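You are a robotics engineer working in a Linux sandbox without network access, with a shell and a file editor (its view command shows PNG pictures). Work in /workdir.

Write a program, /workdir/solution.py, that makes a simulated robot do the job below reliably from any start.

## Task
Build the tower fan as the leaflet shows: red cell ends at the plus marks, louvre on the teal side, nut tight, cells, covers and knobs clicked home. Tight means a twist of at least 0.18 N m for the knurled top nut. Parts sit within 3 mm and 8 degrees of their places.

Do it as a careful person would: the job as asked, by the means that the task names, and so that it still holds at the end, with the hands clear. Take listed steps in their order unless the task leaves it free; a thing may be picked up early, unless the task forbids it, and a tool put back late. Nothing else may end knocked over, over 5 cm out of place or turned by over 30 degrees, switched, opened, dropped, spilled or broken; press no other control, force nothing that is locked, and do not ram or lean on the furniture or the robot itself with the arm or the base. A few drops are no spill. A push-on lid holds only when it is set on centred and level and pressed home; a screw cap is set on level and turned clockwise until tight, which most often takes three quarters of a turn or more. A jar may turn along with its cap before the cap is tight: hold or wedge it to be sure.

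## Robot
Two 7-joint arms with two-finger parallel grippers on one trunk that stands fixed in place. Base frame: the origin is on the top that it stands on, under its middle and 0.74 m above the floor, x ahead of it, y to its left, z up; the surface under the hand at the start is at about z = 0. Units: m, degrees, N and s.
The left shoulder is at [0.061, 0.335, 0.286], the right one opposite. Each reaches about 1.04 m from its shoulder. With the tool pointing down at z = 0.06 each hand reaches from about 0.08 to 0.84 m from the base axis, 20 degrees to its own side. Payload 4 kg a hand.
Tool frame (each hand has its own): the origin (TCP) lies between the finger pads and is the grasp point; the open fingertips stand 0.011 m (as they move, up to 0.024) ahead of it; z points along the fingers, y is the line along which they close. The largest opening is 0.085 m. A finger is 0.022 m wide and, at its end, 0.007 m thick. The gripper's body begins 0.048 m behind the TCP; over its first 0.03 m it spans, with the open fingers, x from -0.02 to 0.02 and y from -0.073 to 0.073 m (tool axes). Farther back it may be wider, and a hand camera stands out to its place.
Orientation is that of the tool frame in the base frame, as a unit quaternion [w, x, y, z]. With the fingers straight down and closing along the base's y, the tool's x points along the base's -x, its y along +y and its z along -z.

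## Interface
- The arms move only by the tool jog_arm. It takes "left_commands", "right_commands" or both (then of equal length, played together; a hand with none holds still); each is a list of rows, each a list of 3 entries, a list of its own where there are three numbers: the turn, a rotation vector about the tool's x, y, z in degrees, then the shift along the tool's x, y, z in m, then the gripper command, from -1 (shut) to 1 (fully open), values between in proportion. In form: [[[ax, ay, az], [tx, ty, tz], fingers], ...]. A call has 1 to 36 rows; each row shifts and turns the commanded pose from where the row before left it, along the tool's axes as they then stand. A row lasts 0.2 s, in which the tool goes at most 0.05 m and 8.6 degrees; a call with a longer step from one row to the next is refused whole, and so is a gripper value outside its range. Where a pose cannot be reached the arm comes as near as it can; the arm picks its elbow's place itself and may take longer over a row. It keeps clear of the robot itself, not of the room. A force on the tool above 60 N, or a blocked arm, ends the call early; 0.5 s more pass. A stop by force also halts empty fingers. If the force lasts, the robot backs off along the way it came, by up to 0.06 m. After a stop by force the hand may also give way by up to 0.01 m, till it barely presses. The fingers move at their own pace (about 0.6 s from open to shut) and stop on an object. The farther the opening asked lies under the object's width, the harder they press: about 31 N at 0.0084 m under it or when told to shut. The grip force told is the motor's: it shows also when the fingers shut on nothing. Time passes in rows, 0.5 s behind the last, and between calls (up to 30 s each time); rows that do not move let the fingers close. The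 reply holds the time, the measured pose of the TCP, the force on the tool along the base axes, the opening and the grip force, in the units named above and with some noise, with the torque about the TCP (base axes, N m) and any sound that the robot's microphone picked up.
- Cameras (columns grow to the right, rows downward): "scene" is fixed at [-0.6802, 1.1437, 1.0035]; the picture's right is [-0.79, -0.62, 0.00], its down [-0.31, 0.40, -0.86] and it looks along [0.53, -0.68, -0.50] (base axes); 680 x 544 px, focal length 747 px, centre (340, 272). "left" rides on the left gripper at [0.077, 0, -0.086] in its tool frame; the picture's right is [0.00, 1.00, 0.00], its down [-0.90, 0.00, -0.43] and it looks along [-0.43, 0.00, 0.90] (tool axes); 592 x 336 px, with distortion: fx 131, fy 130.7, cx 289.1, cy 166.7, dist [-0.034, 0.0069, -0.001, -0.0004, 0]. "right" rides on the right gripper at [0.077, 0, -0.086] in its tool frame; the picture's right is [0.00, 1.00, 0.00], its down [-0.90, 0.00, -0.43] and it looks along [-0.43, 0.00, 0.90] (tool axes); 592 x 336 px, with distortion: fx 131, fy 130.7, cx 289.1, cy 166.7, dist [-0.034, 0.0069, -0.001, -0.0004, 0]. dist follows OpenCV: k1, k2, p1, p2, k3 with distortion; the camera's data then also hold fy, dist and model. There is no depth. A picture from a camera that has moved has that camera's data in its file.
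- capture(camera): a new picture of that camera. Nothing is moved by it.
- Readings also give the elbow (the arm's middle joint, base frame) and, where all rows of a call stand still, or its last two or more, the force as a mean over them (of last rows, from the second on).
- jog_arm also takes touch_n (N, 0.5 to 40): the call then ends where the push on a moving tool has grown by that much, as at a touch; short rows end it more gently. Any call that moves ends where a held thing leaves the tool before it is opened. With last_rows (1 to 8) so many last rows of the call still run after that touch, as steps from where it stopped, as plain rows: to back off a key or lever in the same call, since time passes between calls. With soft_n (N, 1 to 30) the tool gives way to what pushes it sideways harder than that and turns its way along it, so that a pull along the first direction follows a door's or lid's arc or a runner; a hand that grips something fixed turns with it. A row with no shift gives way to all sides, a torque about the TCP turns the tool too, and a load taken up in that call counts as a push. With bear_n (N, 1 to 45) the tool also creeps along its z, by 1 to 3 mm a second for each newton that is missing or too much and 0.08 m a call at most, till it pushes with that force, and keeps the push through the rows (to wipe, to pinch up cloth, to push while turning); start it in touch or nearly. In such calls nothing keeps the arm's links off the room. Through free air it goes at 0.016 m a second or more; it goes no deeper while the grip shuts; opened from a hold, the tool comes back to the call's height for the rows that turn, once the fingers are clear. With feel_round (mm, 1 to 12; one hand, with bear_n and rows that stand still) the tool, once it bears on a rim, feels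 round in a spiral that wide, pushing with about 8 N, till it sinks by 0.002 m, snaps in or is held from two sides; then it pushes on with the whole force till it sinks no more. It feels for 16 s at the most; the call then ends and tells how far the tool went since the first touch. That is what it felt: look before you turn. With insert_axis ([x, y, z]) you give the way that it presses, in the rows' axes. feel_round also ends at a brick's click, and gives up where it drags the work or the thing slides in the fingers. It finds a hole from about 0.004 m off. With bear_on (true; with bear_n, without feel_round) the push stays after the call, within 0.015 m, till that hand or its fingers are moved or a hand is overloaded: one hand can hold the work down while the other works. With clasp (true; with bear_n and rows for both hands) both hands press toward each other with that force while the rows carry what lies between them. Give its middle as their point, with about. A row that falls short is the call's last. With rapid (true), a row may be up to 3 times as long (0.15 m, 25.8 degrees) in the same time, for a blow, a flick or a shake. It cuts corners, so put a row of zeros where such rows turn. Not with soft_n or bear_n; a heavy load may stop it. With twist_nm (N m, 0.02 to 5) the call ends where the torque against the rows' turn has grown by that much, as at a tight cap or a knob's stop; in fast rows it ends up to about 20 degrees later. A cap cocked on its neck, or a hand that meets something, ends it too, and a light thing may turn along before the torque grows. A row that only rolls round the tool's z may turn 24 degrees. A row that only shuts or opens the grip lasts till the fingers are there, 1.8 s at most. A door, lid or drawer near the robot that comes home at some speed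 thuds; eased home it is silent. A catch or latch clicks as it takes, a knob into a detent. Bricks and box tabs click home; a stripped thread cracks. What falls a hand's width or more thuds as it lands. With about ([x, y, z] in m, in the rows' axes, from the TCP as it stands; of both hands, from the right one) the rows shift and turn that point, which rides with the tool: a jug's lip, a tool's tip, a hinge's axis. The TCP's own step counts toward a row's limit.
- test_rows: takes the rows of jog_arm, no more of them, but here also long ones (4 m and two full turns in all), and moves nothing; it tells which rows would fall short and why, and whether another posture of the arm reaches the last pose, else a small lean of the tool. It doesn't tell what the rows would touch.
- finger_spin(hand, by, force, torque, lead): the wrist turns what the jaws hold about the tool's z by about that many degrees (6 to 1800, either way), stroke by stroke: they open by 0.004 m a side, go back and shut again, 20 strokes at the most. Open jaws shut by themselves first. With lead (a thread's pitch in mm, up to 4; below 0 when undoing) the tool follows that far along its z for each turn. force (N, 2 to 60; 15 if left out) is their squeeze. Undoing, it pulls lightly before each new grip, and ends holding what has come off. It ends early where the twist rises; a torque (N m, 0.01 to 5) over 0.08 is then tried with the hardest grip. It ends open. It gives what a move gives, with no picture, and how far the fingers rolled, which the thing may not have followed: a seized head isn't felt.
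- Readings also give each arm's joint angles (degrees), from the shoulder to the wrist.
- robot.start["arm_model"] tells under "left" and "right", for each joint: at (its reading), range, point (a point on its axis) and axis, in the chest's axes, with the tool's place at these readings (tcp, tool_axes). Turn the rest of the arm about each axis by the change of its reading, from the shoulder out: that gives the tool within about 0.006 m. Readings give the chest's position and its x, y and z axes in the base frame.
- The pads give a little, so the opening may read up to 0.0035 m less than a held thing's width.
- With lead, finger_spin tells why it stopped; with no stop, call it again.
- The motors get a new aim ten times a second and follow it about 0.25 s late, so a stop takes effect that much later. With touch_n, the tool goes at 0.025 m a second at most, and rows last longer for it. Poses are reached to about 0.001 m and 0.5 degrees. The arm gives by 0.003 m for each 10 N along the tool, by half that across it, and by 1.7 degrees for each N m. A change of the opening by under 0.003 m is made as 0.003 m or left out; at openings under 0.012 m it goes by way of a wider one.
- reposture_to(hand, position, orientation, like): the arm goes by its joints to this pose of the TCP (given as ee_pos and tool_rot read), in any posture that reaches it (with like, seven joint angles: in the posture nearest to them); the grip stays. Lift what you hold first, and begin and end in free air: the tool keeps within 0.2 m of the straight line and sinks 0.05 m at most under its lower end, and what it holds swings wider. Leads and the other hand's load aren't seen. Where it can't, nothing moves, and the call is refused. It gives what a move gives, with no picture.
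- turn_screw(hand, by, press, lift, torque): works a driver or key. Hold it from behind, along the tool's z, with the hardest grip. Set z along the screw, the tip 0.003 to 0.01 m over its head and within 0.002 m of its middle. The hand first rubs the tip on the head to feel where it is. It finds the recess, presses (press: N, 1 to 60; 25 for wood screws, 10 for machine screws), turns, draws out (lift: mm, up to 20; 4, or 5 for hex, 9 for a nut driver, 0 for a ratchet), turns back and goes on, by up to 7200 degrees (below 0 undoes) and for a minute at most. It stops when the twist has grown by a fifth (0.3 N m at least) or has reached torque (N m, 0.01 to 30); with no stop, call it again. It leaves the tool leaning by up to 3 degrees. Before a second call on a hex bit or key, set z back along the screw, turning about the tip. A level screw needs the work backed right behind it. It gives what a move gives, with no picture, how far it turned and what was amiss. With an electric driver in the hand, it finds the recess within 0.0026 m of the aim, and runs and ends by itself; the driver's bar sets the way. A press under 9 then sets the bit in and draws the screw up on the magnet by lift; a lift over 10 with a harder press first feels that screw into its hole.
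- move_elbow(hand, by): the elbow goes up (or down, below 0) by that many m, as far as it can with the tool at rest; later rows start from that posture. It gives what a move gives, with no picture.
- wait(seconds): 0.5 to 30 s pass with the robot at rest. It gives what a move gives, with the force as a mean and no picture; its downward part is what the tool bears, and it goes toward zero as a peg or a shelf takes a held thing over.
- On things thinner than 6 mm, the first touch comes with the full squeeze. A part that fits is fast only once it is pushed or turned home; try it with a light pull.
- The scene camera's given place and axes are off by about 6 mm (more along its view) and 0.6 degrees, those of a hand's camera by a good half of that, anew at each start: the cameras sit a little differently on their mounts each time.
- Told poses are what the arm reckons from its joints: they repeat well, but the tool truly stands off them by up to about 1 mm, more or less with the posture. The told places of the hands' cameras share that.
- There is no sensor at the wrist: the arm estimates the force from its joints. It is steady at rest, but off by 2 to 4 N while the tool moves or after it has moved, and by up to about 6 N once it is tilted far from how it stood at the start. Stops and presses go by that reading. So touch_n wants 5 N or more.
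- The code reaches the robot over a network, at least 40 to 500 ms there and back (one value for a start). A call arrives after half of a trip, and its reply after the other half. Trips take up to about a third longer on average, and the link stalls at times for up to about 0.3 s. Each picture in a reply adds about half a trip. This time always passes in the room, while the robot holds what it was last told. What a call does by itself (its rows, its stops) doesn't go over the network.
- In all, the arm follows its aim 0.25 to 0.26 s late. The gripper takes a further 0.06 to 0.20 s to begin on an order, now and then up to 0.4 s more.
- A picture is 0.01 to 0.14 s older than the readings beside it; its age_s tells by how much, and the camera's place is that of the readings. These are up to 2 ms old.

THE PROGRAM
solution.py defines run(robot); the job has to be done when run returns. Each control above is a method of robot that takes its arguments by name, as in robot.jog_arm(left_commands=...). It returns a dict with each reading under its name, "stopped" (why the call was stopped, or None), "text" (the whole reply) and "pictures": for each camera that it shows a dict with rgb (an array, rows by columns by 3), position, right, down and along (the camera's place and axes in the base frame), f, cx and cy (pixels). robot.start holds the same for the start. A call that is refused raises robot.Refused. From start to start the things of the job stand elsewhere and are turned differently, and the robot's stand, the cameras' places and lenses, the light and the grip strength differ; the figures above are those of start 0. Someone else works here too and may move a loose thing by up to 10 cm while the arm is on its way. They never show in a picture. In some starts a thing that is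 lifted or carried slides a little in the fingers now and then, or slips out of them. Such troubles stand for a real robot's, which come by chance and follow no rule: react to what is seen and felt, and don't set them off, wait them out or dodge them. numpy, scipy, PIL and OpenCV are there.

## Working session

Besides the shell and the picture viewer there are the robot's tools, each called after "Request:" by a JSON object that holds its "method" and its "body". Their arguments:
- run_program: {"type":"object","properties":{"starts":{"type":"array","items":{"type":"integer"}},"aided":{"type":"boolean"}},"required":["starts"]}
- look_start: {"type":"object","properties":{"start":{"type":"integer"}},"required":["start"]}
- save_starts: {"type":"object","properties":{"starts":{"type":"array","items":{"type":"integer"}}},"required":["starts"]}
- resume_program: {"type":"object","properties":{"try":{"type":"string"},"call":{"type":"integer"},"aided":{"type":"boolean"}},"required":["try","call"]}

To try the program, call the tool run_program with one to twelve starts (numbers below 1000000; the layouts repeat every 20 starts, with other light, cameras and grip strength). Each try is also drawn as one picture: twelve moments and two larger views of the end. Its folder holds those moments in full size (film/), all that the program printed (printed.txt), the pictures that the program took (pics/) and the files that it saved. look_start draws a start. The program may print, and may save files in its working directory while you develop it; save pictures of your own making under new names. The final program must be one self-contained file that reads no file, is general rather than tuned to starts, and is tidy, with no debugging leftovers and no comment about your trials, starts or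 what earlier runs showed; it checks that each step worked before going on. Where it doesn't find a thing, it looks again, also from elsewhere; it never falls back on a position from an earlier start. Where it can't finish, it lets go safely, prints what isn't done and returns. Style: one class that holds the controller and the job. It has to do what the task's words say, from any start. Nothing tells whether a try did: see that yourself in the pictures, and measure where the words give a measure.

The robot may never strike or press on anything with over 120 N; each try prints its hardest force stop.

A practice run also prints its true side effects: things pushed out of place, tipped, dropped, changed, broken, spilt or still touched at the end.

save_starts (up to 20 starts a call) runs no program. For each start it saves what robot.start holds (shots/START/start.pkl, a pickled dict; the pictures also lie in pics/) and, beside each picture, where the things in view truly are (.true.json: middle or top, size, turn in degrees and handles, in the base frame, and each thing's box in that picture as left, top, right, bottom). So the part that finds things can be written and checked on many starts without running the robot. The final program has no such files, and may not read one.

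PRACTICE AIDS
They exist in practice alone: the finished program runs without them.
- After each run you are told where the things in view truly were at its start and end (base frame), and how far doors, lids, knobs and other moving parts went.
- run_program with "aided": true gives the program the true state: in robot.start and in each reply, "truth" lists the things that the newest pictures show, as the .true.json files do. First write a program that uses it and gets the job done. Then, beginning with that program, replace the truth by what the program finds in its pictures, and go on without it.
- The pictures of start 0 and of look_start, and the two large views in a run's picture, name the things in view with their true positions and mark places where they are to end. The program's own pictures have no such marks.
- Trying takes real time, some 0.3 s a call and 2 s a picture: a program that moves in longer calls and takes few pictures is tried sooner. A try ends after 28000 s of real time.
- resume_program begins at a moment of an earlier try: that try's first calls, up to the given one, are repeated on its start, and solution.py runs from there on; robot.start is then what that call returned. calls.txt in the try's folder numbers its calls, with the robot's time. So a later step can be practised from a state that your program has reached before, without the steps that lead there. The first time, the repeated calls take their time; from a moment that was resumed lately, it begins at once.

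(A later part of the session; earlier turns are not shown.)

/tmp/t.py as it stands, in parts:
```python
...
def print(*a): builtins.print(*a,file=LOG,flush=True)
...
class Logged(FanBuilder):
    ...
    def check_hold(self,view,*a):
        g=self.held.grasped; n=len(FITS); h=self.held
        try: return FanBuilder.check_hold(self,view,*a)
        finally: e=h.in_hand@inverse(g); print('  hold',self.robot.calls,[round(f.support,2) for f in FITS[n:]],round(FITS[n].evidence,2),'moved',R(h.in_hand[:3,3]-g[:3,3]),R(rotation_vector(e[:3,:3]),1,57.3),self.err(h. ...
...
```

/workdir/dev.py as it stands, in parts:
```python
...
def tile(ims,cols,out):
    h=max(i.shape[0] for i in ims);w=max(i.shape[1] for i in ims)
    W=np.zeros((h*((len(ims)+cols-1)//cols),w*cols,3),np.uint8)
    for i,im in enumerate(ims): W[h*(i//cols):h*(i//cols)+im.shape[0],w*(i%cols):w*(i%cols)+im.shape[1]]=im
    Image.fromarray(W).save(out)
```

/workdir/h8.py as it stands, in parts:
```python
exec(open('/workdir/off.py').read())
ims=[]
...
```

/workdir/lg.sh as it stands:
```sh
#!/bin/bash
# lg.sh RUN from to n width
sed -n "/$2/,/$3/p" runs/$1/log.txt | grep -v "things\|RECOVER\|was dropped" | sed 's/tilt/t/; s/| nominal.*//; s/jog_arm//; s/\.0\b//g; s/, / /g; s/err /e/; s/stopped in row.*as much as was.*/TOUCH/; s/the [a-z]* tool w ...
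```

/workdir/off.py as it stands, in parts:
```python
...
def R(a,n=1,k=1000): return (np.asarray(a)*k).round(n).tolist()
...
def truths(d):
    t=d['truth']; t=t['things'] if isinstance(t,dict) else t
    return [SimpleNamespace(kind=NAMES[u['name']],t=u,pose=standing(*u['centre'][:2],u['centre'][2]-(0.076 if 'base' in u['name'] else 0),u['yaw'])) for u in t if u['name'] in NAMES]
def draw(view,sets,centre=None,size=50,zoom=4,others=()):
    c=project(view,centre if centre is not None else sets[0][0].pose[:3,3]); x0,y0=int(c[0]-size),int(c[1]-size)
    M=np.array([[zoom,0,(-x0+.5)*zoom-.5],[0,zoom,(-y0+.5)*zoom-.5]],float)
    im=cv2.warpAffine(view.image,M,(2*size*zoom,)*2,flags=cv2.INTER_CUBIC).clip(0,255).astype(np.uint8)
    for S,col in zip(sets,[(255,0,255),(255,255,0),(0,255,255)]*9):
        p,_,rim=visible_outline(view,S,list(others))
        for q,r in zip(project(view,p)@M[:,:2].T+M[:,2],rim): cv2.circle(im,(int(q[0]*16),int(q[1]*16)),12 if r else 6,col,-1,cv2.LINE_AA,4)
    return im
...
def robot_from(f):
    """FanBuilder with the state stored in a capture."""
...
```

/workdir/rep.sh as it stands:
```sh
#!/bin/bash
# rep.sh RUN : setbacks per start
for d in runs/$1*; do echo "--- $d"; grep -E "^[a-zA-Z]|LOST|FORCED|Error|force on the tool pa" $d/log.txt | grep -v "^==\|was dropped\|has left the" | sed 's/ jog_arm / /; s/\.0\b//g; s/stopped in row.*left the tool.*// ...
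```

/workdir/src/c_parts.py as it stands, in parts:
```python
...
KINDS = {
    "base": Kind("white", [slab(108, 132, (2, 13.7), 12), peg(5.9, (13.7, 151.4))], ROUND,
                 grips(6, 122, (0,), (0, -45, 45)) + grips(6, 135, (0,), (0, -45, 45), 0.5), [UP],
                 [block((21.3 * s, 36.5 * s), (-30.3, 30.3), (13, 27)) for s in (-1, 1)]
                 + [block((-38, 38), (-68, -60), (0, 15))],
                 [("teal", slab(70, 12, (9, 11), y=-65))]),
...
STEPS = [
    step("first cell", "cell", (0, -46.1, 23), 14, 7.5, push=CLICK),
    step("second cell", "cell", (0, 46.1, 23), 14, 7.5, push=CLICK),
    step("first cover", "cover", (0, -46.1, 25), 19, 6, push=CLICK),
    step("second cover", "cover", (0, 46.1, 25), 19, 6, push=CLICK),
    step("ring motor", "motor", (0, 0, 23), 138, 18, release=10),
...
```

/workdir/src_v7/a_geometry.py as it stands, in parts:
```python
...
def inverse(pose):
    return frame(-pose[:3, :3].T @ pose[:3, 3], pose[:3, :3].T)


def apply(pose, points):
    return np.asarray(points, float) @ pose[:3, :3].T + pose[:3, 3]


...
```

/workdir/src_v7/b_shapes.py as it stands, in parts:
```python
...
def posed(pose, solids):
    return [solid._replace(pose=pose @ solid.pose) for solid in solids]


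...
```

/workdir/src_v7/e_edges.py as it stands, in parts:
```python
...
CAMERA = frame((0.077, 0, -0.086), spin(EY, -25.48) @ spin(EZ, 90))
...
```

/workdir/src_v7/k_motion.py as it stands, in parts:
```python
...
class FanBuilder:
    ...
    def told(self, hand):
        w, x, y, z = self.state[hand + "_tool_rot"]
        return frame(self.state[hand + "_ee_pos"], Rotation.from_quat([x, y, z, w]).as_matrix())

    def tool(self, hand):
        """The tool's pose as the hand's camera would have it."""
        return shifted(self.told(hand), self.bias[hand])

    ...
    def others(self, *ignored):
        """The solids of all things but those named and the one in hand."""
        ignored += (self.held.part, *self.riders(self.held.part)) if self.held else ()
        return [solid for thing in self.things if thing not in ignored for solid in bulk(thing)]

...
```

Request:
{"method": "run_program", "body": {"starts": [149,150,151,152,153,154,155,156,157,158,159,160], "aided": true}}

```text
start 149: the program ran to its end; ended at 1282 s after 564 calls; force stops 0; side effects: none; picture: runs/028_start149/film.png
truly, at the start (base frame, m): tower base middle [0.198, -0.208, 0.076], turned 67.0 degrees; ring motor middle [0.41, -0.155, 0.009], turned 159.0 degrees; top plate middle [0.221, -0.413, 0.011], turned 4.0 degrees; impeller drum middle [0.253, 0.093, 0.016], turned -1.0 degrees; impeller drum middle [0.048, 0.155, 0.016], turned -73.0 degrees; impeller drum middle [0.36, 0.27, 0.016], turned 121.0 degrees; grooved side middle [0.402, -0.336, 0.065], turned 63.0 degrees; grooved side middle [0.379, -0.381, 0.065], turned -117.0 degrees; slatted louvre middle [0.323, -0.443, 0.065], turned -117.0 degrees; intake mesh middle [0.365, -0.465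, 0.065], turned -117.0 degrees; tower cell middle [0.086, -0.087, 0.009], turned 21.0 degrees; cell cover middle [0.138, 0.063, 0.011], turned -39.0 degrees; fluted knob middle [0.261, -0.574, 0.007], turned 96.0 degrees; tower cell middle [0.236, -0.04, 0.009], turned -116.0 degrees; cell cover middle [0.275, 0.179, 0.011], turned 90.0 degrees; fluted knob middle [0.286, -0.658, 0.007], turned -12.0 degrees
truly, at the end (base frame, m): tower base middle [0.198, -0.209, 0.076], turned 67.0 degrees; top plate middle [0.198, -0.209, 0.137], turned 67.0 degrees; impeller drum middle [0.199, -0.209, 0.048], turned -9.0 degrees; impeller drum middle [0.198, -0.209, 0.08], turned 69.0 degrees; grooved side middle [0.21, -0.182, 0.073], turned 67.0 degrees; grooved side middle [0.187, -0.236, 0.073], turned -113.0 degrees; slatted louvre middle [0.219, -0.218, 0.073], turned 67.0 degrees; intake mesh middle [0.178, -0.201, 0.073], turned 67.0 degrees; knurled top nut middle [0.198, -0.209, 0.15], turned -32.0 degrees; cell cover middle [0.241, -0.227, 0.025], turned 67.0 degrees; fluted knob middle [0.208, -0.185, 0.147], turned -167.0 degrees; cell cover middle [0.156, -0.191, 0.025], turned -113.0 degrees; fluted knob middle [0.188, -0.233, 0.147], turned 71.0 degrees; slotted block middle [0.367, -0.403, 0.012], turned -117.0 degrees; carton of louvres middle [0.593, -0.525, 0.085], turned -89.0 degrees; carton of trim rings middle [0.599, 0.555, 0.055], turned -88.0 degrees

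start 150: the program ran to its end; ended at 1250 s after 549 calls; force stops 0; side effects: none; picture: runs/028_start150/film.png
truly, at the start (base frame, m): tower base middle [0.196, 0.023, 0.076], turned -28.0 degrees; ring motor middle [0.111, -0.216, 0.009], turned 176.0 degrees; top plate middle [0.214, -0.206, 0.011], turned 156.0 degrees; impeller drum middle [0.384, 0.079, 0.016], turned -66.0 degrees; impeller drum middle [0.148, 0.322, 0.016], turned -127.0 degrees; impeller drum middle [0.063, 0.225, 0.016], turned -145.0 degrees; grooved side middle [0.303, -0.307, 0.065], turned 117.0 degrees; grooved side middle [0.326, -0.351, 0.065], turned -63.0 degrees; slatted louvre middle [0.344, -0.433, 0.065], turned -63.0 degrees; intake mesh middle [0.387, -0.411, 0.065], turned -63.0 degrees; knurled top nut middle [0.051, -0.244, 0.01], turned -90.0 degrees; tower cell middle [-0.002, 0.177, 0.009], turned -63.0 degrees; cell cover middle [0.154, 0.231, 0.011], turned 111.0 degrees; fluted knob middle [0.159, -0.338, 0.007], turned -34.0 degrees; tower cell middle [0.253, 0.175, 0.009], turned -95.0 degrees; cell cover middle [0.197, 0.407, 0.011], turned 166.0 degrees
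truly, at the end (base frame, m): tower base middle [0.192, 0.026, 0.076], turned -33.0 degrees; top plate middle [0.192, 0.026, 0.137], turned 147.0 degrees; grooved side middle [0.168, 0.042, 0.073], turned 147.0 degrees; grooved side middle [0.217, 0.01, 0.073], turned -33.0 degrees; slatted louvre middle [0.18, 0.007, 0.073], turned -33.0 degrees; knurled top nut middle [0.192, 0.026, 0.15], turned -117.0 degrees; cell cover middle [0.217, 0.065, 0.025], turned 148.0 degrees; fluted knob middle [0.214, 0.012, 0.147], turned -96.0 degrees; cell cover middle [0.167, -0.013, 0.025], turned 147.0 degrees; fluted knob middle [0.17, 0.04, 0.147], turned 75.0 degrees; carton of louvres middle [0.543, -0.375, 0.085], turned -89.0 degrees; carton of drums middle [0.543, 0.475, 0.055], turned -92.0 degrees; slotted block middle [0.337, -0.373, 0.012], turned -63.0 degrees; carton of covers middle [0.549, -0.565, 0.055], turned -88.0 degrees

start 151: the program ran to its end; ended at 2672 s after 1023 calls; force stops 0; side effects: none; picture: runs/028_start151/film.png
truly, at the start (base frame, m): tower base middle [0.215, -0.206, 0.076], turned -9.0 degrees; ring motor middle [0.082, 0.202, 0.009], turned -4.0 degrees; top plate middle [0.065, -0.214, 0.011], turned 141.0 degrees; impeller drum middle [0.334, -0.187, 0.016], turned -23.0 degrees; impeller drum middle [0.111, 0.052, 0.016], turned -122.0 degrees; impeller drum middle [0.36, 0.274, 0.016], turned 104.0 degrees; grooved side middle [0.321, -0.382, 0.065], turned 81.0 degrees; grooved side middle [0.313, -0.432, 0.065], turned -99.0 degrees; slatted louvre middle [0.279, -0.508, 0.065], turned -99.0 degrees; intake mesh middle [0.327, -0.516, 0.065], turned -99.0 degrees; knurled top nut middle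 [0.213, -0.424, 0.01], turned 67.0 degrees; tower cell middle [0.164, -0.069, 0.009], turned -152.0 degrees; cell cover middle [0.191, 0.296, 0.011], turned 23.0 degrees; tower cell middle [0.314, 0.0, 0.009], turned 134.0 degrees; cell cover middle [0.182, 0.184, 0.011], turned -67.0 degrees; fluted knob middle [0.193, -0.654, 0.007], turned 51.0 degrees
truly, at the end (base frame, m): tower base middle [0.196, -0.272, 0.076], turned -8.0 degrees; top plate middle [0.196, -0.272, 0.137], turned -9.0 degrees; grooved side middle [0.168, -0.268, 0.073], turned 172.0 degrees; grooved side middle [0.225, -0.277, 0.073], turned -8.0 degrees; slatted louvre middle [0.193, -0.294, 0.073], turned -8.0 degrees; intake mesh middle [0.199, -0.251, 0.073], turned 172.0 degrees; knurled top nut middle [0.196, -0.272, 0.15], turned 175.0 degrees; cell cover middle [0.203, -0.227, 0.025], turned -8.0 degrees; fluted knob middle [0.171, -0.268, 0.147], turned -85.0 degrees; cell cover middle [0.19, -0.318, 0.025], turned -8.0 degrees; fluted knob middle [0.222, -0.276, 0.147], turned 72.0 degrees; carton of louvres middle [0.543, -0.475, 0.085], turned -89.0 degrees; slotted block middle [0.31, -0.456, 0.012], turned -99.0 degrees; carton of trim rings middle [0.549, 0.605, 0.055], turned -88.0 degrees; carton of drums middle [0.543, 0.375, 0.055], turned -92.0 degrees; carton of covers middle [0.549, -0.665, 0.055], turned -88.0 degrees

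start 152: the program ran to its end; ended at 1209 s after 556 calls; force stops 0; side effects: none; picture: runs/028_start152/film.png
truly, at the start (base frame, m): tower base middle [0.251, 0.043, 0.076], turned 118.0 degrees; ring motor middle [0.145, 0.233, 0.009], turned 1.0 degrees; top plate middle [0.14, -0.189, 0.011], turned -96.0 degrees; impeller drum middle [0.185, 0.311, 0.016], turned 175.0 degrees; impeller drum middle [0.331, 0.51, 0.016], turned -145.0 degrees; grooved side middle [0.314, -0.14, 0.065], turned 92.0 degrees; grooved side middle [0.316, -0.19, 0.065], turned -88.0 degrees; slatted louvre middle [0.297, -0.272, 0.065], turned -88.0 degrees; intake mesh middle [0.345, -0.27, 0.065], turned -88.0 degrees; knurled top nut middle [0.207, -0.237, 0.01], turned 22.0 degrees; tower cell middle [0.185, 0.16, 0.009], turned -27.0 degrees; cell cover middle [0.152, 0.432, 0.011], turned -156.0 degrees; fluted knob middle [0.1, -0.269, 0.007], turned -152.0 degrees; tower cell middle [0.298, 0.241, 0.009], turned -91.0 degrees; cell cover middle [0.335, 0.338, 0.011], turned -126.0 degrees; fluted knob middle [0.214, -0.375, 0.007], turned -28.0 degrees
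truly, at the end (base frame, m): tower base middle [0.251, 0.042, 0.076], turned 117.0 degrees; top plate middle [0.251, 0.042, 0.137], turned -64.0 degrees; grooved side middle [0.238, 0.068, 0.073], turned 117.0 degrees; grooved side middle [0.264, 0.016, 0.073], turned -63.0 degrees; slatted louvre middle [0.271, 0.052, 0.073], turned -63.0 degrees; intake mesh middle [0.231, 0.032, 0.073], turned -63.0 degrees; knurled top nut middle [0.251, 0.042, 0.15], turned -14.0 degrees; cell cover middle [0.293, 0.063, 0.025], turned 117.0 degrees; fluted knob middle [0.263, 0.018, 0.147], turned 84.0 degrees; cell cover middle [0.21, 0.022, 0.025], turned 117.0 degrees; fluted knob middle [0.24, 0.065, 0.147], turned -136.0 degrees; carton of covers middle [0.549, -0.465, 0.055], turned -88.0 degrees; carton of ring motors middle [0.549, 0.385, 0.07], turned -91.0 degrees; carton of drums middle [0.543, 0.575, 0.055], turned -92.0 degrees; carton of louvres middle [0.543, -0.275, 0.085], turned -89.0 degrees

start 153: the program ran to its end; ended at 1395 s after 567 calls; force stops 0; side effects: none; picture: runs/028_start153/film.png
truly, at the start (base frame, m): tower base middle [0.25, -0.214, 0.076], turned 101.0 degrees; ring motor middle [0.182, -0.332, 0.009], turned 170.0 degrees; top plate middle [0.389, -0.289, 0.011], turned -170.0 degrees; impeller drum middle [0.404, -0.206, 0.016], turned -9.0 degrees; impeller drum middle [0.393, -0.131, 0.016], turned 162.0 degrees; impeller drum middle [0.311, 0.025, 0.016], turned 107.0 degrees; grooved side middle [0.328, -0.402, 0.065], turned 91.0 degrees; grooved side middle [0.329, -0.452, 0.065], turned -89.0 degrees; slatted louvre middle [0.309, -0.533, 0.065], turned -89.0 degrees; intake mesh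 middle [0.357, -0.533, 0.065], turned -89.0 degrees; knurled top nut middle [0.188, -0.507, 0.01], turned 144.0 degrees; cell cover middle [0.194, 0.036, 0.011], turned -30.0 degrees; fluted knob middle [0.119, -0.553, 0.007], turned -61.0 degrees; tower cell middle [0.312, -0.088, 0.009], turned 73.0 degrees; cell cover middle [0.342, 0.141, 0.011], turned 13.0 degrees; fluted knob middle [0.105, -0.618, 0.007], turned 34.0 degrees
truly, at the end (base frame, m): tower base middle [0.251, -0.214, 0.076], turned 101.0 degrees; top plate middle [0.251, -0.214, 0.137], turned -79.0 degrees; grooved side middle [0.257, -0.242, 0.073], turned -79.0 degrees; grooved side middle [0.245, -0.185, 0.073], turned 101.0 degrees; slatted louvre middle [0.273, -0.209, 0.073], turned -79.0 degrees; intake mesh middle [0.229, -0.218, 0.073], turned 101.0 degrees; knurled top nut middle [0.251, -0.214, 0.15], turned 135.0 degrees; cell cover middle [0.296, -0.205, 0.025], turned 101.0 degrees; fluted knob middle [0.246, -0.188, 0.147], turned 101.0 degrees; cell cover middle [0.206, -0.223, 0.025], turned -79.0 degrees; fluted knob middle [0.256, -0.239, 0.147], turned -180.0 degrees; slotted block middle [0.33, -0.477, 0.012], turned -89.0 degrees; carton of louvres middle [0.593, -0.525, 0.085], turned -89.0 degrees; carton of trim rings middle [0.599, 0.555, 0.055], turned -88.0 degrees

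start 154: the program ran to its end; ended at 1511 s after 660 calls; force stops 0; side effects: none; picture: runs/028_start154/film.png
truly, at the start (base frame, m): tower base middle [0.212, -0.212, 0.076], turned 175.0 degrees; ring motor middle [0.023, 0.23, 0.009], turned 164.0 degrees; top plate middle [0.21, -0.563, 0.011], turned 27.0 degrees; impeller drum middle [0.092, 0.038, 0.016], turned 31.0 degrees; impeller drum middle [0.099, 0.127, 0.016], turned 21.0 degrees; impeller drum middle [0.346, 0.093, 0.016], turned -172.0 degrees; grooved side middle [0.205, -0.328, 0.065], turned 75.0 degrees; grooved side middle [0.192, -0.376, 0.065], turned -105.0 degrees; slatted louvre middle [0.151, -0.449, 0.065], turned -105.0 degrees; intake mesh middle [0.197, -0.461, 0.065], turned -105.0 degrees; knurled top nut middle [-0.046, -0.318, 0.01], turned -15.0 degrees; tower cell middle [-0.038, 0.093, 0.009], turned -96.0 degrees; cell cover middle [0.197, 0.025, 0.011], turned -171.0 degrees; tower cell middle [0.214, -0.057, 0.009], turned -167.0 degrees; cell cover middle [0.177, 0.2, 0.011], turned 159.0 degrees; fluted knob middle [0.074, -0.49, 0.007], turned 77.0 degrees
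truly, at the end (base frame, m): tower base middle [0.213, -0.212, 0.076], turned 175.0 degrees; top plate middle [0.213, -0.213, 0.137], turned -4.0 degrees; grooved side middle [0.242, -0.215, 0.073], turned -5.0 degrees; grooved side middle [0.184, -0.21, 0.073], turned 175.0 degrees; slatted louvre middle [0.215, -0.19, 0.073], turned -5.0 degrees; intake mesh middle [0.211, -0.235, 0.073], turned -5.0 degrees; knurled top nut middle [0.213, -0.212, 0.15], turned 68.0 degrees; cell cover middle [0.217, -0.167, 0.025], turned 175.0 degrees; fluted knob middle [0.239, -0.215, 0.147], turned 126.0 degrees; cell cover middle [0.209, -0.258, 0.025], turned 175.0 degrees; fluted knob middle [0.187, -0.211, 0.147], turned 115.0 degrees; carton of louvres middle [0.493, -0.425, 0.085], turned -89.0 degrees; carton of drums middle [0.493, 0.425, 0.055], turned -92.0 degrees; carton of covers middle [0.499, -0.615, 0.055], turned -88.0 degrees; carton of trim rings middle [0.499, 0.655, 0.055], turned -88.0 degrees; slotted block middle [0.186, -0.401, 0.012], turned -105.0 degrees

start 155: the program ran to its end; ended at 1330 s after 606 calls; force stops 0; side effects: none; picture: runs/028_start155/film.png
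truly, at the start (base frame, m): tower base middle [0.202, -0.027, 0.076], turned -96.0 degrees; ring motor middle [0.261, 0.423, 0.009], turned -168.0 degrees; top plate middle [0.059, -0.452, 0.011], turned 85.0 degrees; impeller drum middle [0.066, 0.14, 0.016], turned -33.0 degrees; impeller drum middle [0.42, 0.093, 0.016], turned 82.0 degrees; impeller drum middle [0.342, 0.344, 0.016], turned 164.0 degrees; grooved side middle [0.312, -0.171, 0.065], turned 120.0 degrees; grooved side middle [0.337, -0.215, 0.065], turned -60.0 degrees; slatted louvre middle [0.358, -0.296, 0.065], turned -60.0 degrees; intake mesh middle [0.4, -0.272, 0.065], turned -60.0 degrees; knurled top nut middle [0.234, -0.214, 0.01], turned -102.0 degrees; tower cell middle [0.332, 0.11, 0.009], turned 8.0 degrees; cell cover middle [0.224, 0.199, 0.011], turned -19.0 degrees; fluted knob middle [0.259, -0.388, 0.007], turned 55.0 degrees; tower cell middle [0.311, 0.177, 0.009], turned -79.0 degrees; cell cover middle [0.196, 0.328, 0.011], turned -107.0 degrees
truly, at the end (base frame, m): tower base middle [0.282, -0.048, 0.076], turned -96.0 degrees; top plate middle [0.282, -0.048, 0.137], turned -96.0 degrees; grooved side middle [0.284, -0.019, 0.073], turned 84.0 degrees; grooved side middle [0.278, -0.076, 0.073], turned -96.0 degrees; slatted louvre middle [0.259, -0.045, 0.073], turned -96.0 degrees; intake mesh middle [0.304, -0.049, 0.073], turned -96.0 degrees; knurled top nut middle [0.282, -0.048, 0.15], turned -131.0 degrees; cell cover middle [0.236, -0.043, 0.025], turned -96.0 degrees; fluted knob middle [0.279, -0.074, 0.147], turned 154.0 degrees; cell cover middle [0.327, -0.053, 0.025], turned 84.0 degrees; fluted knob middle [0.284, -0.022, 0.147], turned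 -47.0 degrees; carton of drums middle [0.593, 0.525, 0.055], turned -92.0 degrees; carton of covers middle [0.599, -0.515, 0.055], turned -88.0 degrees; carton of louvres middle [0.593, -0.325, 0.085], turned -89.0 degrees

start 156: the program ran to its end; ended at 6419 s after 3019 calls; force stops 0; side effects: none; picture: runs/028_start156/film.png
truly, at the start (base frame, m): tower base middle [0.19, -0.077, 0.076], turned 86.0 degrees; ring motor middle [0.342, 0.161, 0.009], turned -9.0 degrees; top plate middle [0.347, -0.214, 0.011], turned 72.0 degrees; impeller drum middle [0.19, 0.056, 0.016], turned 38.0 degrees; impeller drum middle [0.367, 0.066, 0.016], turned -89.0 degrees; impeller drum middle [0.085, 0.147, 0.016], turned 177.0 degrees; grooved side middle [0.383, -0.336, 0.065], turned 68.0 degrees; grooved side middle [0.364, -0.383, 0.065], turned -112.0 degrees; slatted louvre middle [0.313, -0.449, 0.065], turned -112.0 degrees; intake mesh middle [0.358, -0.468, 0.065], turned -112.0 degrees; knurled top nut middle [-0.031, -0.326, 0.01], turned -33.0 degrees; tower cell middle [0.198, 0.131, 0.009], turned -15.0 degrees; cell cover middle [0.201, 0.208, 0.011], turned 121.0 degrees; fluted knob middle [0.137, -0.33, 0.007], turned -130.0 degrees; tower cell middle [0.315, -0.019, 0.009], turned 103.0 degrees; cell cover middle [0.371, 0.291, 0.011], turned -97.0 degrees
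truly, at the end (base frame, m): tower base middle [0.19, -0.077, 0.076], turned 86.0 degrees; top plate middle [0.19, -0.078, 0.137], turned 86.0 degrees; grooved side middle [0.192, -0.048, 0.073], turned 86.0 degrees; grooved side middle [0.188, -0.106, 0.073], turned -94.0 degrees; slatted louvre middle [0.212, -0.079, 0.073], turned -94.0 degrees; intake mesh middle [0.168, -0.076, 0.073], turned -94.0 degrees; knurled top nut middle [0.19, -0.077, 0.15], turned 26.0 degrees; cell cover middle [0.236, -0.081, 0.025], turned -94.0 degrees; fluted knob middle [0.189, -0.103, 0.147], turned 119.0 degrees; cell cover middle [0.144, -0.074, 0.025], turned -94.0 degrees; fluted knob middle [0.192, -0.052, 0.147], turned 23.0 degrees; slotted block middle [0.354, -0.406, 0.012], turned -112.0 degrees; carton of louvres middle [0.593, -0.425, 0.085], turned -89.0 degrees; carton of drums middle [0.593, 0.425, 0.055], turned -92.0 degrees

start 157: the program ran to its end; ended at 2300 s after 954 calls; force stops 0; side effects: none; picture: runs/028_start157/film.png
truly, at the start (base frame, m): tower base middle [0.378, -0.202, 0.076], turned -17.0 degrees; ring motor middle [0.264, -0.091, 0.009], turned 166.0 degrees; top plate middle [0.383, -0.52, 0.011], turned 32.0 degrees; impeller drum middle [0.219, 0.168, 0.016], turned 43.0 degrees; impeller drum middle [0.351, 0.02, 0.016], turned -164.0 degrees; impeller drum middle [0.129, -0.024, 0.016], turned -151.0 degrees; grooved side middle [0.275, -0.428, 0.065], turned 85.0 degrees; grooved side middle [0.27, -0.477, 0.065], turned -95.0 degrees; slatted louvre middle [0.242, -0.556, 0.065], turned -95.0 degrees; intake mesh middle [0.29, -0.56, 0.065], turned -95.0 degrees; knurled top nut middle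 [0.133, -0.469, 0.01], turned -17.0 degrees; tower cell middle [0.203, -0.217, 0.009], turned -42.0 degrees; cell cover middle [0.122, 0.128, 0.011], turned -72.0 degrees; fluted knob middle [0.078, -0.449, 0.007], turned -66.0 degrees; tower cell middle [0.206, 0.002, 0.009], turned -60.0 degrees; cell cover middle [0.282, 0.093, 0.011], turned 91.0 degrees
truly, at the end (base frame, m): tower base middle [0.38, -0.2, 0.076], turned -18.0 degrees; top plate middle [0.38, -0.201, 0.137], turned 161.0 degrees; grooved side middle [0.353, -0.191, 0.073], turned 162.0 degrees; grooved side middle [0.408, -0.209, 0.073], turned -18.0 degrees; slatted louvre middle [0.373, -0.221, 0.073], turned -18.0 degrees; intake mesh middle [0.387, -0.179, 0.073], turned -18.0 degrees; knurled top nut middle [0.38, -0.2, 0.15], turned 90.0 degrees; cell cover middle [0.395, -0.156, 0.025], turned 162.0 degrees; fluted knob middle [0.355, -0.192, 0.147], turned -9.0 degrees; cell cover middle [0.366, -0.244, 0.025], turned -18.0 degrees; fluted knob middle [0.405, -0.209, 0.147], turned -10.0 degrees; slotted block middle [0.268, -0.502, 0.012], turned -95.0 degrees; carton of louvres middle [0.593, -0.525, 0.085], turned -89.0 degrees; carton of trim rings middle [0.599, 0.555, 0.055], turned -88.0 degrees

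start 158: the program ran to its end; ended at 1875 s after 853 calls; force stops 0; side effects: none; picture: runs/028_start158/film.png
truly, at the start (base frame, m): tower base middle [0.205, -0.132, 0.076], turned 73.0 degrees; ring motor middle [0.347, 0.386, 0.009], turned -77.0 degrees; top plate middle [0.373, -0.151, 0.011], turned -40.0 degrees; impeller drum middle [0.434, 0.135, 0.016], turned 135.0 degrees; impeller drum middle [0.246, 0.262, 0.016], turned -176.0 degrees; impeller drum middle [0.393, 0.041, 0.016], turned -81.0 degrees; grooved side middle [0.418, -0.302, 0.065], turned 87.0 degrees; grooved side middle [0.415, -0.352, 0.065], turned -93.0 degrees; slatted louvre middle [0.389, -0.432, 0.065], turned -93.0 degrees; intake mesh middle [0.437, -0.435, 0.065], turned -93.0 degrees; knurled top nut middle [0.286, -0.309, 0.01], turned 67.0 degrees; tower cell middle [0.173, 0.173, 0.009], turned 12.0 degrees; cell cover middle [0.14, 0.268, 0.011], turned -75.0 degrees; fluted knob middle [0.149, -0.334, 0.007], turned 31.0 degrees; tower cell middle [0.304, 0.105, 0.009], turned -82.0 degrees; cell cover middle [0.354, 0.205, 0.011], turned -120.0 degrees
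truly, at the end (base frame, m): tower base middle [0.205, -0.132, 0.076], turned 73.0 degrees; top plate middle [0.206, -0.133, 0.137], turned -107.0 degrees; grooved side middle [0.214, -0.105, 0.073], turned 73.0 degrees; grooved side middle [0.197, -0.16, 0.073], turned -107.0 degrees; slatted louvre middle [0.227, -0.139, 0.073], turned -107.0 degrees; intake mesh middle [0.184, -0.126, 0.073], turned 73.0 degrees; knurled top nut middle [0.205, -0.132, 0.15], turned 28.0 degrees; cell cover middle [0.161, -0.119, 0.025], turned 74.0 degrees; fluted knob middle [0.213, -0.108, 0.147], turned -102.0 degrees; cell cover middle [0.25, -0.145, 0.025], turned 74.0 degrees; fluted knob middle [0.198, -0.158, 0.147], turned 60.0 degrees; carton of louvres middle [0.593, -0.425, 0.085], turned -89.0 degrees; slotted block middle [0.414, -0.377, 0.012], turned -93.0 degrees; carton of drums middle [0.593, 0.425, 0.055], turned -92.0 degrees

start 159: the program ran to its end; ended at 2133 s after 960 calls; force stops 0; side effects: none; picture: runs/028_start159/film.png
truly, at the start (base frame, m): tower base middle [0.25, -0.161, 0.076], turned -1.0 degrees; ring motor middle [0.385, -0.048, 0.009], turned 99.0 degrees; top plate middle [0.226, -0.314, 0.011], turned 94.0 degrees; impeller drum middle [0.347, 0.17, 0.016], turned -169.0 degrees; impeller drum middle [0.418, 0.135, 0.016], turned 54.0 degrees; impeller drum middle [0.382, 0.25, 0.016], turned 9.0 degrees; grooved side middle [0.385, -0.353, 0.065], turned 102.0 degrees; grooved side middle [0.396, -0.402, 0.065], turned -78.0 degrees; slatted louvre middle [0.392, -0.486, 0.065], turned -78.0 degrees; intake mesh middle [0.439, -0.476, 0.065], turned -78.0 degrees; knurled top nut middle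 [0.174, -0.44, 0.01], turned 60.0 degrees; tower cell middle [0.113, -0.005, 0.009], turned 21.0 degrees; cell cover middle [0.148, 0.143, 0.011], turned -7.0 degrees; tower cell middle [0.314, 0.026, 0.009], turned 23.0 degrees; cell cover middle [0.231, 0.159, 0.011], turned -108.0 degrees; fluted knob middle [0.319, -0.495, 0.007], turned -76.0 degrees
truly, at the end (base frame, m): tower base middle [0.25, -0.161, 0.076], turned -1.0 degrees; ring motor middle [0.25, -0.161, 0.023], turned -112.0 degrees; top plate middle [0.226, -0.314, 0.011], turned 94.0 degrees; impeller drum middle [0.251, -0.161, 0.048], turned 160.0 degrees; impeller drum middle [0.251, -0.161, 0.112], turned 5.0 degrees; impeller drum middle [0.251, -0.161, 0.08], turned -52.0 degrees; grooved side middle [0.279, -0.161, 0.073], turned -1.0 degrees; grooved side middle [0.222, -0.16, 0.073], turned 179.0 degrees; slatted louvre middle [0.392, -0.486, 0.065], turned -78.0 degrees; intake mesh middle [0.439, -0.476, 0.065], turned -78.0 degrees; knurled top nut middle [0.174, -0.44, 0.01], turned 60.0 degrees; cell cover middle [0.249, -0.207, 0.025], turned -2.0 degrees; fluted knob middle [0.101, -0.397, 0.007], turned -68.0 degrees; cell cover middle [0.251, -0.115, 0.025], turned 179.0 degrees; fluted knob middle [0.319, -0.495, 0.007], turned -76.0 degrees; slotted block middle [0.401, -0.426, 0.012], turned -78.0 degrees

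start 160: the program ran to its end; ended at 2956 s after 1336 calls; force stops 0; side effects: none; picture: runs/028_start160/film.png
truly, at the start (base frame, m): tower base middle [0.22, -0.071, 0.076], turned -7.0 degrees; ring motor middle [0.385, 0.344, 0.009], turned -140.0 degrees; top plate middle [0.217, -0.279, 0.011], turned 166.0 degrees; impeller drum middle [0.277, 0.064, 0.016], turned -124.0 degrees; impeller drum middle [0.063, 0.144, 0.016], turned -135.0 degrees; impeller drum middle [-0.006, 0.133, 0.016], turned 167.0 degrees; grooved side middle [0.37, -0.24, 0.065], turned 73.0 degrees; grooved side middle [0.356, -0.287, 0.065], turned -107.0 degrees; slatted louvre middle [0.312, -0.359, 0.065], turned -107.0 degrees; intake mesh middle [0.358, -0.373, 0.065], turned -107.0 degrees; knurled top nut middle [-0.033, -0.267, 0.01], turned 121.0 degrees; tower cell middle [0.175, 0.058, 0.009], turned 162.0 degrees; cell cover middle [0.146, 0.205, 0.011], turned -108.0 degrees; fluted knob middle [-0.048, -0.35, 0.007], turned 39.0 degrees; tower cell middle [0.279, 0.227, 0.009], turned -133.0 degrees; cell cover middle [0.195, 0.339, 0.011], turned -65.0 degrees
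truly, at the end (base frame, m): tower base middle [0.157, -0.085, 0.076], turned -5.0 degrees; ring motor middle [0.157, -0.086, 0.023], turned 96.0 degrees; top plate middle [0.217, -0.279, 0.011], turned 166.0 degrees; impeller drum middle [0.157, -0.086, 0.048], turned -129.0 degrees; impeller drum middle [0.157, -0.086, 0.08], turned -54.0 degrees; impeller drum middle [0.157, -0.086, 0.112], turned -173.0 degrees; grooved side middle [0.075, -0.08, 0.021], turned 175.0 degrees; grooved side middle [0.285, 0.148, 0.005], turned -3.0 degrees; slatted louvre middle [0.154, -0.128, 0.069], turned -5.0 degrees; intake mesh middle [0.163, -0.041, 0.068], turned -5.0 degrees; knurled top nut middle [-0.033, -0.267, 0.01], turned 121.0 degrees; cell cover middle [0.161, -0.04, 0.025], turned -5.0 degrees; fluted knob middle [-0.048, -0.35, 0.007], turned 39.0 degrees; cell cover middle [0.153, -0.131, 0.025], turned -5.0 degrees; carton of drums middle [0.543, 0.525, 0.055], turned -92.0 degrees; carton of covers middle [0.549, -0.515, 0.055], turned -88.0 degrees
```

```bash
cd /workdir && ./rep.sh 028 110
```

```text
--- runs/028_start149
END 564 1281.5
--- runs/028_start150
END 549 1249.8
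--- runs/028_start151
looking round: the base does not show alike in all pictures
LOST 270 [211, -62, 177] after 12.5 s  heard: thud stopped in row 8 (right hand): the held thing left the to
LOST 647 [241, -45, 78] after 8.6 s  
LOST 877 [198, -658, 75] after 8 s  
END 1023 2671.4
--- runs/028_start152
END 556 1209.3
--- runs/028_start153
END 567 1395.2
--- runs/028_start154
LOST 68 [223, -168, 120] after 16 s  
END 660 1510.8
--- runs/028_start155
looking round: the base does not show alike in all pictures
END 606 1330
--- runs/028_start156
9 second cover: no grip suits the second cover
END 3019 6418.6
--- runs/028_start157
LOST 63 [357, -244, 212] after 10.9 s  heard: thud stopped in row 5 (left hand): the held thing left the too
LOST 570 [382, -520, 139] after 9.9 s  heard: thud stopped in row 5 (right hand): the held thing left the to
LOST 709 [301, 2, 78] after 7.7 s  
END 954 2299.9
--- runs/028_start158
5 looking round: the rack is not to be seen
END 853 1875.2
--- runs/028_start159
ring motor: the right hand fell short
12 louvre: no grip suits the louvre
Not done: louvre, mesh, top plate, nut, first knob, second knob
END 960 2132.7
--- runs/028_start160
looking round: the base does not show alike in all pictures
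mesh: the base is not where it was
mesh: the mesh is not in its place
mesh: the mesh is not between the fingers
4 mesh: the base is not where it was
mesh: the mesh is not in its place
2 mesh: the mesh does not go in
mesh: there is no way to put the mesh down
mesh: the mesh does not go in
Not done: mesh, top plate, nut, first knob, second knob
END 1336 2956.3
```

```bash
cd /workdir && grep -n "things\|SHORT\|== \(making\|first cell\|ring\|first side\|louvre\)\|BRING" runs/028_start159/log.txt | cut -c1-260 | head -14; ls runs/028_start159/state* | tail -3
```

```text
2:  things base(250,-161) rack(401,-427) side(386,-353) side(396,-402) louvre(392,-486) mesh(439,-476) cover(148,143) cover(231,158) plate(226,-315) cell(314,26) cell(113,-5) drum(418,135) drum(347,170) drum(382,250) motor(385,-48) knob(102,-398) knob(320,-495
3:== making room call 53 clock 117.4 cpu 32
4:== first cell call 53 clock 117.4 cpu 33
56:== ring motor call 179 clock 373.4 cpu 39
57:  SHORT 184 4.4 0.8 {'rest': 3} [385.0, -55.0, 74.0] [13.6, 36.3, -4.2, 126.5, -78.8, 31.2, -32.9] 
60:  things base(250,-162) rack(401,-427) side(386,-353) side(396,-402) louvre(392,-486) mesh(439,-476) plate(226,-315) drum(418,135) drum(347,170) drum(382,250) motor(385,-48) knob(102,-398) knob(320,-496) nut(174,-440) MISSING []
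100:== first side call 323 clock 650.2 cpu 47
132:== louvre call 393 clock 780.5 cpu 49
133:  BRING_OUT 393 [([392.0, -485.0, 65.0], 3)]
134:  things base(250,-161) rack(401,-426) louvre(392,-485) mesh(439,-476) plate(226,-315) knob(102,-398) knob(320,-496) nut(174,-440) MISSING []
135:  BRING_OUT 393 [([392.0, -485.0, 65.0], 3)]
136:  things base(250,-161) rack(401,-426) louvre(392,-485) mesh(439,-476) plate(226,-315) knob(102,-398) knob(320,-496) nut(174,-440) MISSING []
137:  BRING_OUT 393 [([392.0, -485.0, 65.0], 3)]
138:  things base(250,-161) rack(401,-426) louvre(392,-485) mesh(439,-476) plate(226,-315) knob(102,-398) knob(320,-496) nut(174,-440) MISSING []
runs/028_start159/state_0323.pkl
runs/028_start159/state_0357.pkl
runs/028_start159/state_0393.pkl
```

```bash
cd /workdir && ./lg.sh 028_start160 "== first side" "mesh: the mesh is not in" 80 135 "^  # [0-9]*   \["
```

```text
== first side call 350 clock 703.9 cpu 55
  rack 353 0.56 moved [-0.4 0.7 0.6] 
  aim 353 side [0.56 0.52] [] moved [-0.1 0.6 0.7] e[-1.2 0.9 0.7] yaw 0.1 t 0.2/0
  grasp right pitch -12 / -12 [355 -286 66] w 54 70 cost 0.7
  hold 362 [0.7 0.71] 0.63 moved [0.3 0.2 -1.1] [-0.1 0 -0.1] e[-0.8 1 1.2] yaw -0.5 t 0.1/0 
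  tower 362 0.63 moved [-0.7 -0.3 0.4] e[-1.8 0.7 0.5] yaw -0.2 t 0/0
  hold 365 [0.68 0.67] 0.61 moved [-0 0.2 -0.4] [-0.1 0.3 -0] e[-1.4 1.4 0.9] yaw -0.1 t 0.2/0 
  tower 365 0.62 moved [0.3 0.1 -0.4] e[-1.5 0.8 0.1] yaw -0.4 t 0/0
  home 73.1
  # 368  touch_n: 8 [187.7 -88.2 126.4] z 74 F [-1.6 -1.1 2.9] Tz 0.23 w 0.054 | 
  tower 376 0.72 moved [-0.5 -0.2 -0.3] e[-2 0.6 -0.2] yaw -0.3 t 0/0
  # 379  touch_n: 14 [190.1 -87.8 157.5] z None F [0.8 -0.8 0.9] Tz -0.05 w 0 |  TOUCH
  pressed side 14 excess -1 clicked False
== second side call 381 clock 758.2 cpu 57
  rack 384 0.69 moved [0.3 -1.3 0.1] 
  aim 384 side [0.69 0.83] [] moved [-0.3 -1.3 0.2] e[-1.1 0.5 0.8] yaw 0.6 t 0.1/0
  grasp right pitch 36 / 36 [369 -239 66] w 54 62 cost 2.4
  hold 392 [0.76 0.82] 0.61 moved [-1.8 0.2 0.1] [-0.1 -1.2 0.2] e[2.1 0.7 0.1] yaw 0.3 t 1.4/0 
  tower 392 0.66 moved [0.9 0.6 0.4] e[-1.2 1.2 0.2] yaw -0.6 t 0/0
  hold 395 [0.68 0.84] 0.54 moved [-6.7 0.4 -1.9] [-0.1 -6 0.1] e[6.6 0.7 -1.2] yaw 0.4 t 4.8/1 
  tower 395 0.51 moved [0.9 -0.2 -0.2] e[-0.3 1 0] yaw -0.2 t 0/0
  hold 398 [0.63 0.85] 0.5 moved [-7.3 0.3 -1.3] [-0 -6 -0] e[6.4 1.1 -3.3] yaw 0.1 t 0.2/6 
  tower 398 0.49 moved [-0.3 0.6 0.3] e[-0.6 1.6 0.3] yaw -0.9 t 0/0
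  home 73.3
  # 401  touch_n: 8 [132.8 -82.5 131.1] z 74.4 F [-0.2 -0.8 3.3] Tz 0.4 w 0.054 | 
  tower 408 0.67 moved [-0.5 -0.5 -0.2] e[-1.1 1.1 0.1] yaw -0.4 t 0/0
  # 411  touch_n: 14 [123.5 -80.6 157.2] z None F [-0.3 -1.4 3.6] Tz 0.21 w 0 |  TOUCH
  pressed side 14 excess -1.9 clicked False
== louvre call 413 clock 818.2 cpu 58
  rack 416 0.62 moved [0 0.1 0.7] 
  aim 416 louvre [0.62 0.72] [] moved [-1.6 0.9 0.4] e[-2.2 0.9 0.7] yaw -0.5 t 3.2/3
  grasp right pitch -3 / 0 [310 -358 66] w 55 71 cost 0.6
  hold 424 [0.67 0.67] 0.59 moved [-0.3 0 0.6] [0.1 0.4 -0.4] e[-1.1 -0.1 0.2] yaw -1.1 t 0.8/1 
  tower 424 0.49 moved [0.1 0.1 -0.1] e[-1 1.2 0] yaw -0.4 t 0/0
  hold 427 [0.67 0.68] 0.59 moved [-0.3 0 1] [0.2 0.8 -0.5] e[-0.9 -0.6 0.2] yaw -0.1 t 0.4/0 
  tower 427 0.51 moved [-0.1 0.2 0] e[-1.1 1.4 0.1] yaw -0.4 t 0/0
  home 72.6
  # 430  touch_n: 8 [154.9 -104.5 249.6] z 189.8 F [0.1 -2.2 3.3] Tz 0.02 w 0.0548 |  TOUCH
  # 431  bear_n: 12 feel_round: 4 [158.6 -103.6 248.5] z 188.7 F [0.7 1.1 8.3] Tz 0.12 w 0.0548 |  went: [0.0036 0.0007 -0.001]
  # 432  touch_n: 8 [158 -104.9 248.9] z 189.2 F [0.3 -2.8 3] Tz 0.23 w 0.0548 |  TOUCH
  hold 434 [0.66 0.67] 0.59 moved [-0.7 -0 1] [0.3 0.4 -0.6] e[-1.1 0.2 -0.2] yaw -0.4 t 0.5/1 
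  # 436  touch_n: 8 [155.9 -105.7 249.4] z 189.5 F [-0.3 -1.9 2.1] Tz 0.14 w 0.0548 |  TOUCH
  # 437  bear_n: 12 feel_round: 4 [154.7 -105.5 248.6] z 188.7 F [2.6 -1.8 7.9] Tz 0.04 w 0.0548 |  went: [-0.0015 0 -0.0005]
  # 438  touch_n: 8 [154.3 -105.7 247.5] z 187.6 F [0.9 -1.7 -0.1] Tz 0.1 w 0.0548 |  TOUCH
  hold 440 [0.66 0.67] 0.59 moved [-0.7 0.1 1.2] [0.1 0.5 -0.4] e[-0.8 -0.5 -0.8] yaw -0.5 t 0.2/1 
  # 442  touch_n: 8 [153.5 -104.6 232] z 171.9 F [1.3 -0.6 2.4] Tz 0.24 w 0.0548 |  TOUCH
  # 443  bear_n: 12 feel_round: 4 [158.6 -106.5 227.6] z 167.5 F [3.1 0 6.8] Tz 0.13 w 0.0548 |  went: [0.0048 -0.0018 -0.0042]
  # 444  touch_n: 8 [158.8 -106.8 227.3] z 167.2 F [1.8 -1.4 2.6] Tz 0.16 w 0.0548 |  TOUCH
  hold 446 [0.65 0.63] 0.57 moved [-2.1 0 0.1] [0 -2 -0.6] e[-1.6 -0.6 1] yaw -0.5 t 2.7/2 
  # 448  touch_n: 8 [159.1 -106.3 248.7] z 189.6 F [-0.2 -0.5 1.6] Tz 0.11 w 0.0548 |  TOUCH
  # 449  bear_n: 12 feel_round: 4 [161.2 -105.4 225.8] z 166.7 F [1.6 -2 2.1] Tz 0.04 w 0.0548 |  went: [0.0023 0.0013 -0.0163] stopped
  # 450  touch_n: 8 [161.7 -105.3 225.5] z 166.4 F [0.8 -2.3 2.6] Tz 0.1 w 0.0548 |  TOUCH
  hold 452 [0.69 0.7] 0.61 moved [-2 0.3 1] [-0.4 -1.4 -0.6] e[-0.9 0.1 -0.4] yaw -0 t 0.8/1 
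  # 454  touch_n: 8 [151.6 -105.6 227.7] z 167.8 F [1.6 -1.9 2.5] Tz 0.09 w 0.0548 |  TOUCH
  # 455  bear_n: 12 feel_round: 4 [148 -106.8 147.4] z 87.5 F [0.1 1.4 1] Tz 0.1 w 0.0548 |  went: [-0.0042 -0.0014 -0.0799]
  # 456  touch_n: 8 [147.6 -107 164.1] z 104.2 F [1.2 0.4 -1.6] Tz 0.02 w 0.0548 | 
  tower 463 0.41 moved [-0.2 -0.4 0.2] e[-1.3 1 0.2] yaw -0.1 t 0/0
  # 466  touch_n: 14 [150.3 -109.4 156.7] z None F [0.9 -1.6 5.1] Tz 0.06 w 0 |  TOUCH
  pressed louvre 14 excess -1.1 clicked False
== mesh call 468 clock 958.6 cpu 60
  rack 471 0.59 moved [0.4 0.1 -0.4] 
  aim 471 mesh [0.59 0.47] [] moved [0.5 0.4 -0.3] e[-1.2 0.6 0.6] yaw -0.1 t 2.8/3
  grasp right pitch -3 / 0 [357 -372 66] w 55 71 cost 0.6
  hold 479 [0.81 0.81] 0.72 moved [-0.4 -0.1 0.3] [0.4 -0.5 -0.3] e[-0.9 0.4 0.9] yaw 0.1 t 0.5/1 
  tower 479 0.51 moved [-0.2 0.6 -0.2] e[-1.6 1.5 0.1] yaw -1 t 0/0
  hold 482 [0.73 0.74] 0.65 moved [-0.4 -0.2 0.4] [0.5 -0.4 -0.2] e[-1.1 0.3 0.6] yaw -0 t 0/0 
  tower 482 0.51 moved [0.4 0 -0.1] e[-1.2 1.6 -0] yaw -0.6 t 0/0
  home 72.5
  # 485  touch_n: 8 [158.9 -61.8 208.4] z 149 F [0.3 -0.5 3.7] Tz 0.1 w 0.0548 |  TOUCH
  # 486  bear_n: 12 feel_round: 4 [157.5 -62.3 207.2] z 147.8 F [1.9 -5.2 8.9] Tz 0.03 w 0.0548 |  went: [-0.0012 -0.0007 -0.0011]
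  # 487  touch_n: 8 [158.4 -60.8 207.3] z 147.9 F [0.7 -0.3 4.4] Tz 0.09 w 0.0548 |  TOUCH
  hold 489 [0.67 0.67] 0.6 moved [-1.9 -0 0.6] [0.4 -2 -0.4] e[-1.3 0.8 0.5] yaw 0.4 t 1.7/2 
  # 491  touch_n: 8 [160.4 -61.7 208.2] z 148.7 F [0 -1 3] Tz 0.07 w 0.0548 |  TOUCH
  # 492  bear_n: 12 feel_round: 4 [163.5 -61.8 207.6] z 148.1 F [-0.1 1.1 7.6] Tz 0.04 w 0.0548 |  went: [0.0029 -0.0005 -0.0002]
  # 493  touch_n: 8 [163.8 -61.1 208] z 148.5 F [0.7 0.4 0.6] Tz -0.06 w 0.0548 |  heard: pop TOUCH
  hold 495 [0.7 0.69] 0.62 moved [-3.4 0.2 0.7] [-0.1 -3.9 0.1] e[-1.2 0.5 0.5] yaw -0.5 t 2.1/3 
  # 497  touch_n: 8 [156.1 -63.5 165] z 105.1 F [1.7 -1 2.2] Tz 0.17 w 0.0548 | 
  tower 504 0.35 moved [0 0 0] e[-1.2 1.6 -0] yaw -0.6 t 0/0
mesh: the base is not where it was
  tower 559 0.41 moved [-0 -0.2 0.3] e[-1.2 1.3 0.2] yaw -0.6 t 0/0
```

```bash
cd /workdir && cat > h9.py <<'EOF'
exec(open('/workdir/off.py').read())
ims=[]
for f in sys.argv[1:]:
    s,v,d=robot_from(glob.glob('runs/'+f+'*')[0]); h=s.held
    if h and 'put' in d['tag'] and not os.environ.get('T'):
        kind=KINDS[h.part.kind]; tool=v.told@inverse(CAMERA); vv=v._replace(solids=v.solids[len(kind.solids):])
        s.check_hold(v)
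        ims.append(draw(vv,[posed(tool@h.grasped,kind.solids),posed(tool@h.in_hand,kind.solids)],apply(tool@h.grasped,[0,0,.01]),60,4))
    else:
        P=[t for t in s.things if t.step][-1:]; P=sorted([t for t in s.things if t.step],key=lambda t:STEPS.index(t.step))[-1]
        ims.append(draw(v,[posed(P.pose,KINDS[P.kind].solids)],apply(P.pose,[0,0,.03]),60,4,s.others(P)))
        print([(t.t['name'],R((inverse(s.base.pose)@t.pose)[:3,3],0),t.t['tilt']) for t in truths(d) if t.kind==P.kind])
tile(ims,min(3,len(ims)),'v/a.png')
EOF
export OMP_NUM_THREADS=1; python h9.py 028_start160/cap_0392 028_start160/cap_0395 028_start160/cap_0408
```

```text
[('grooved side', [-35.0, -2.0, 73.0], 8), ('grooved side', [30.0, -2.0, 73.0], 0)]
```

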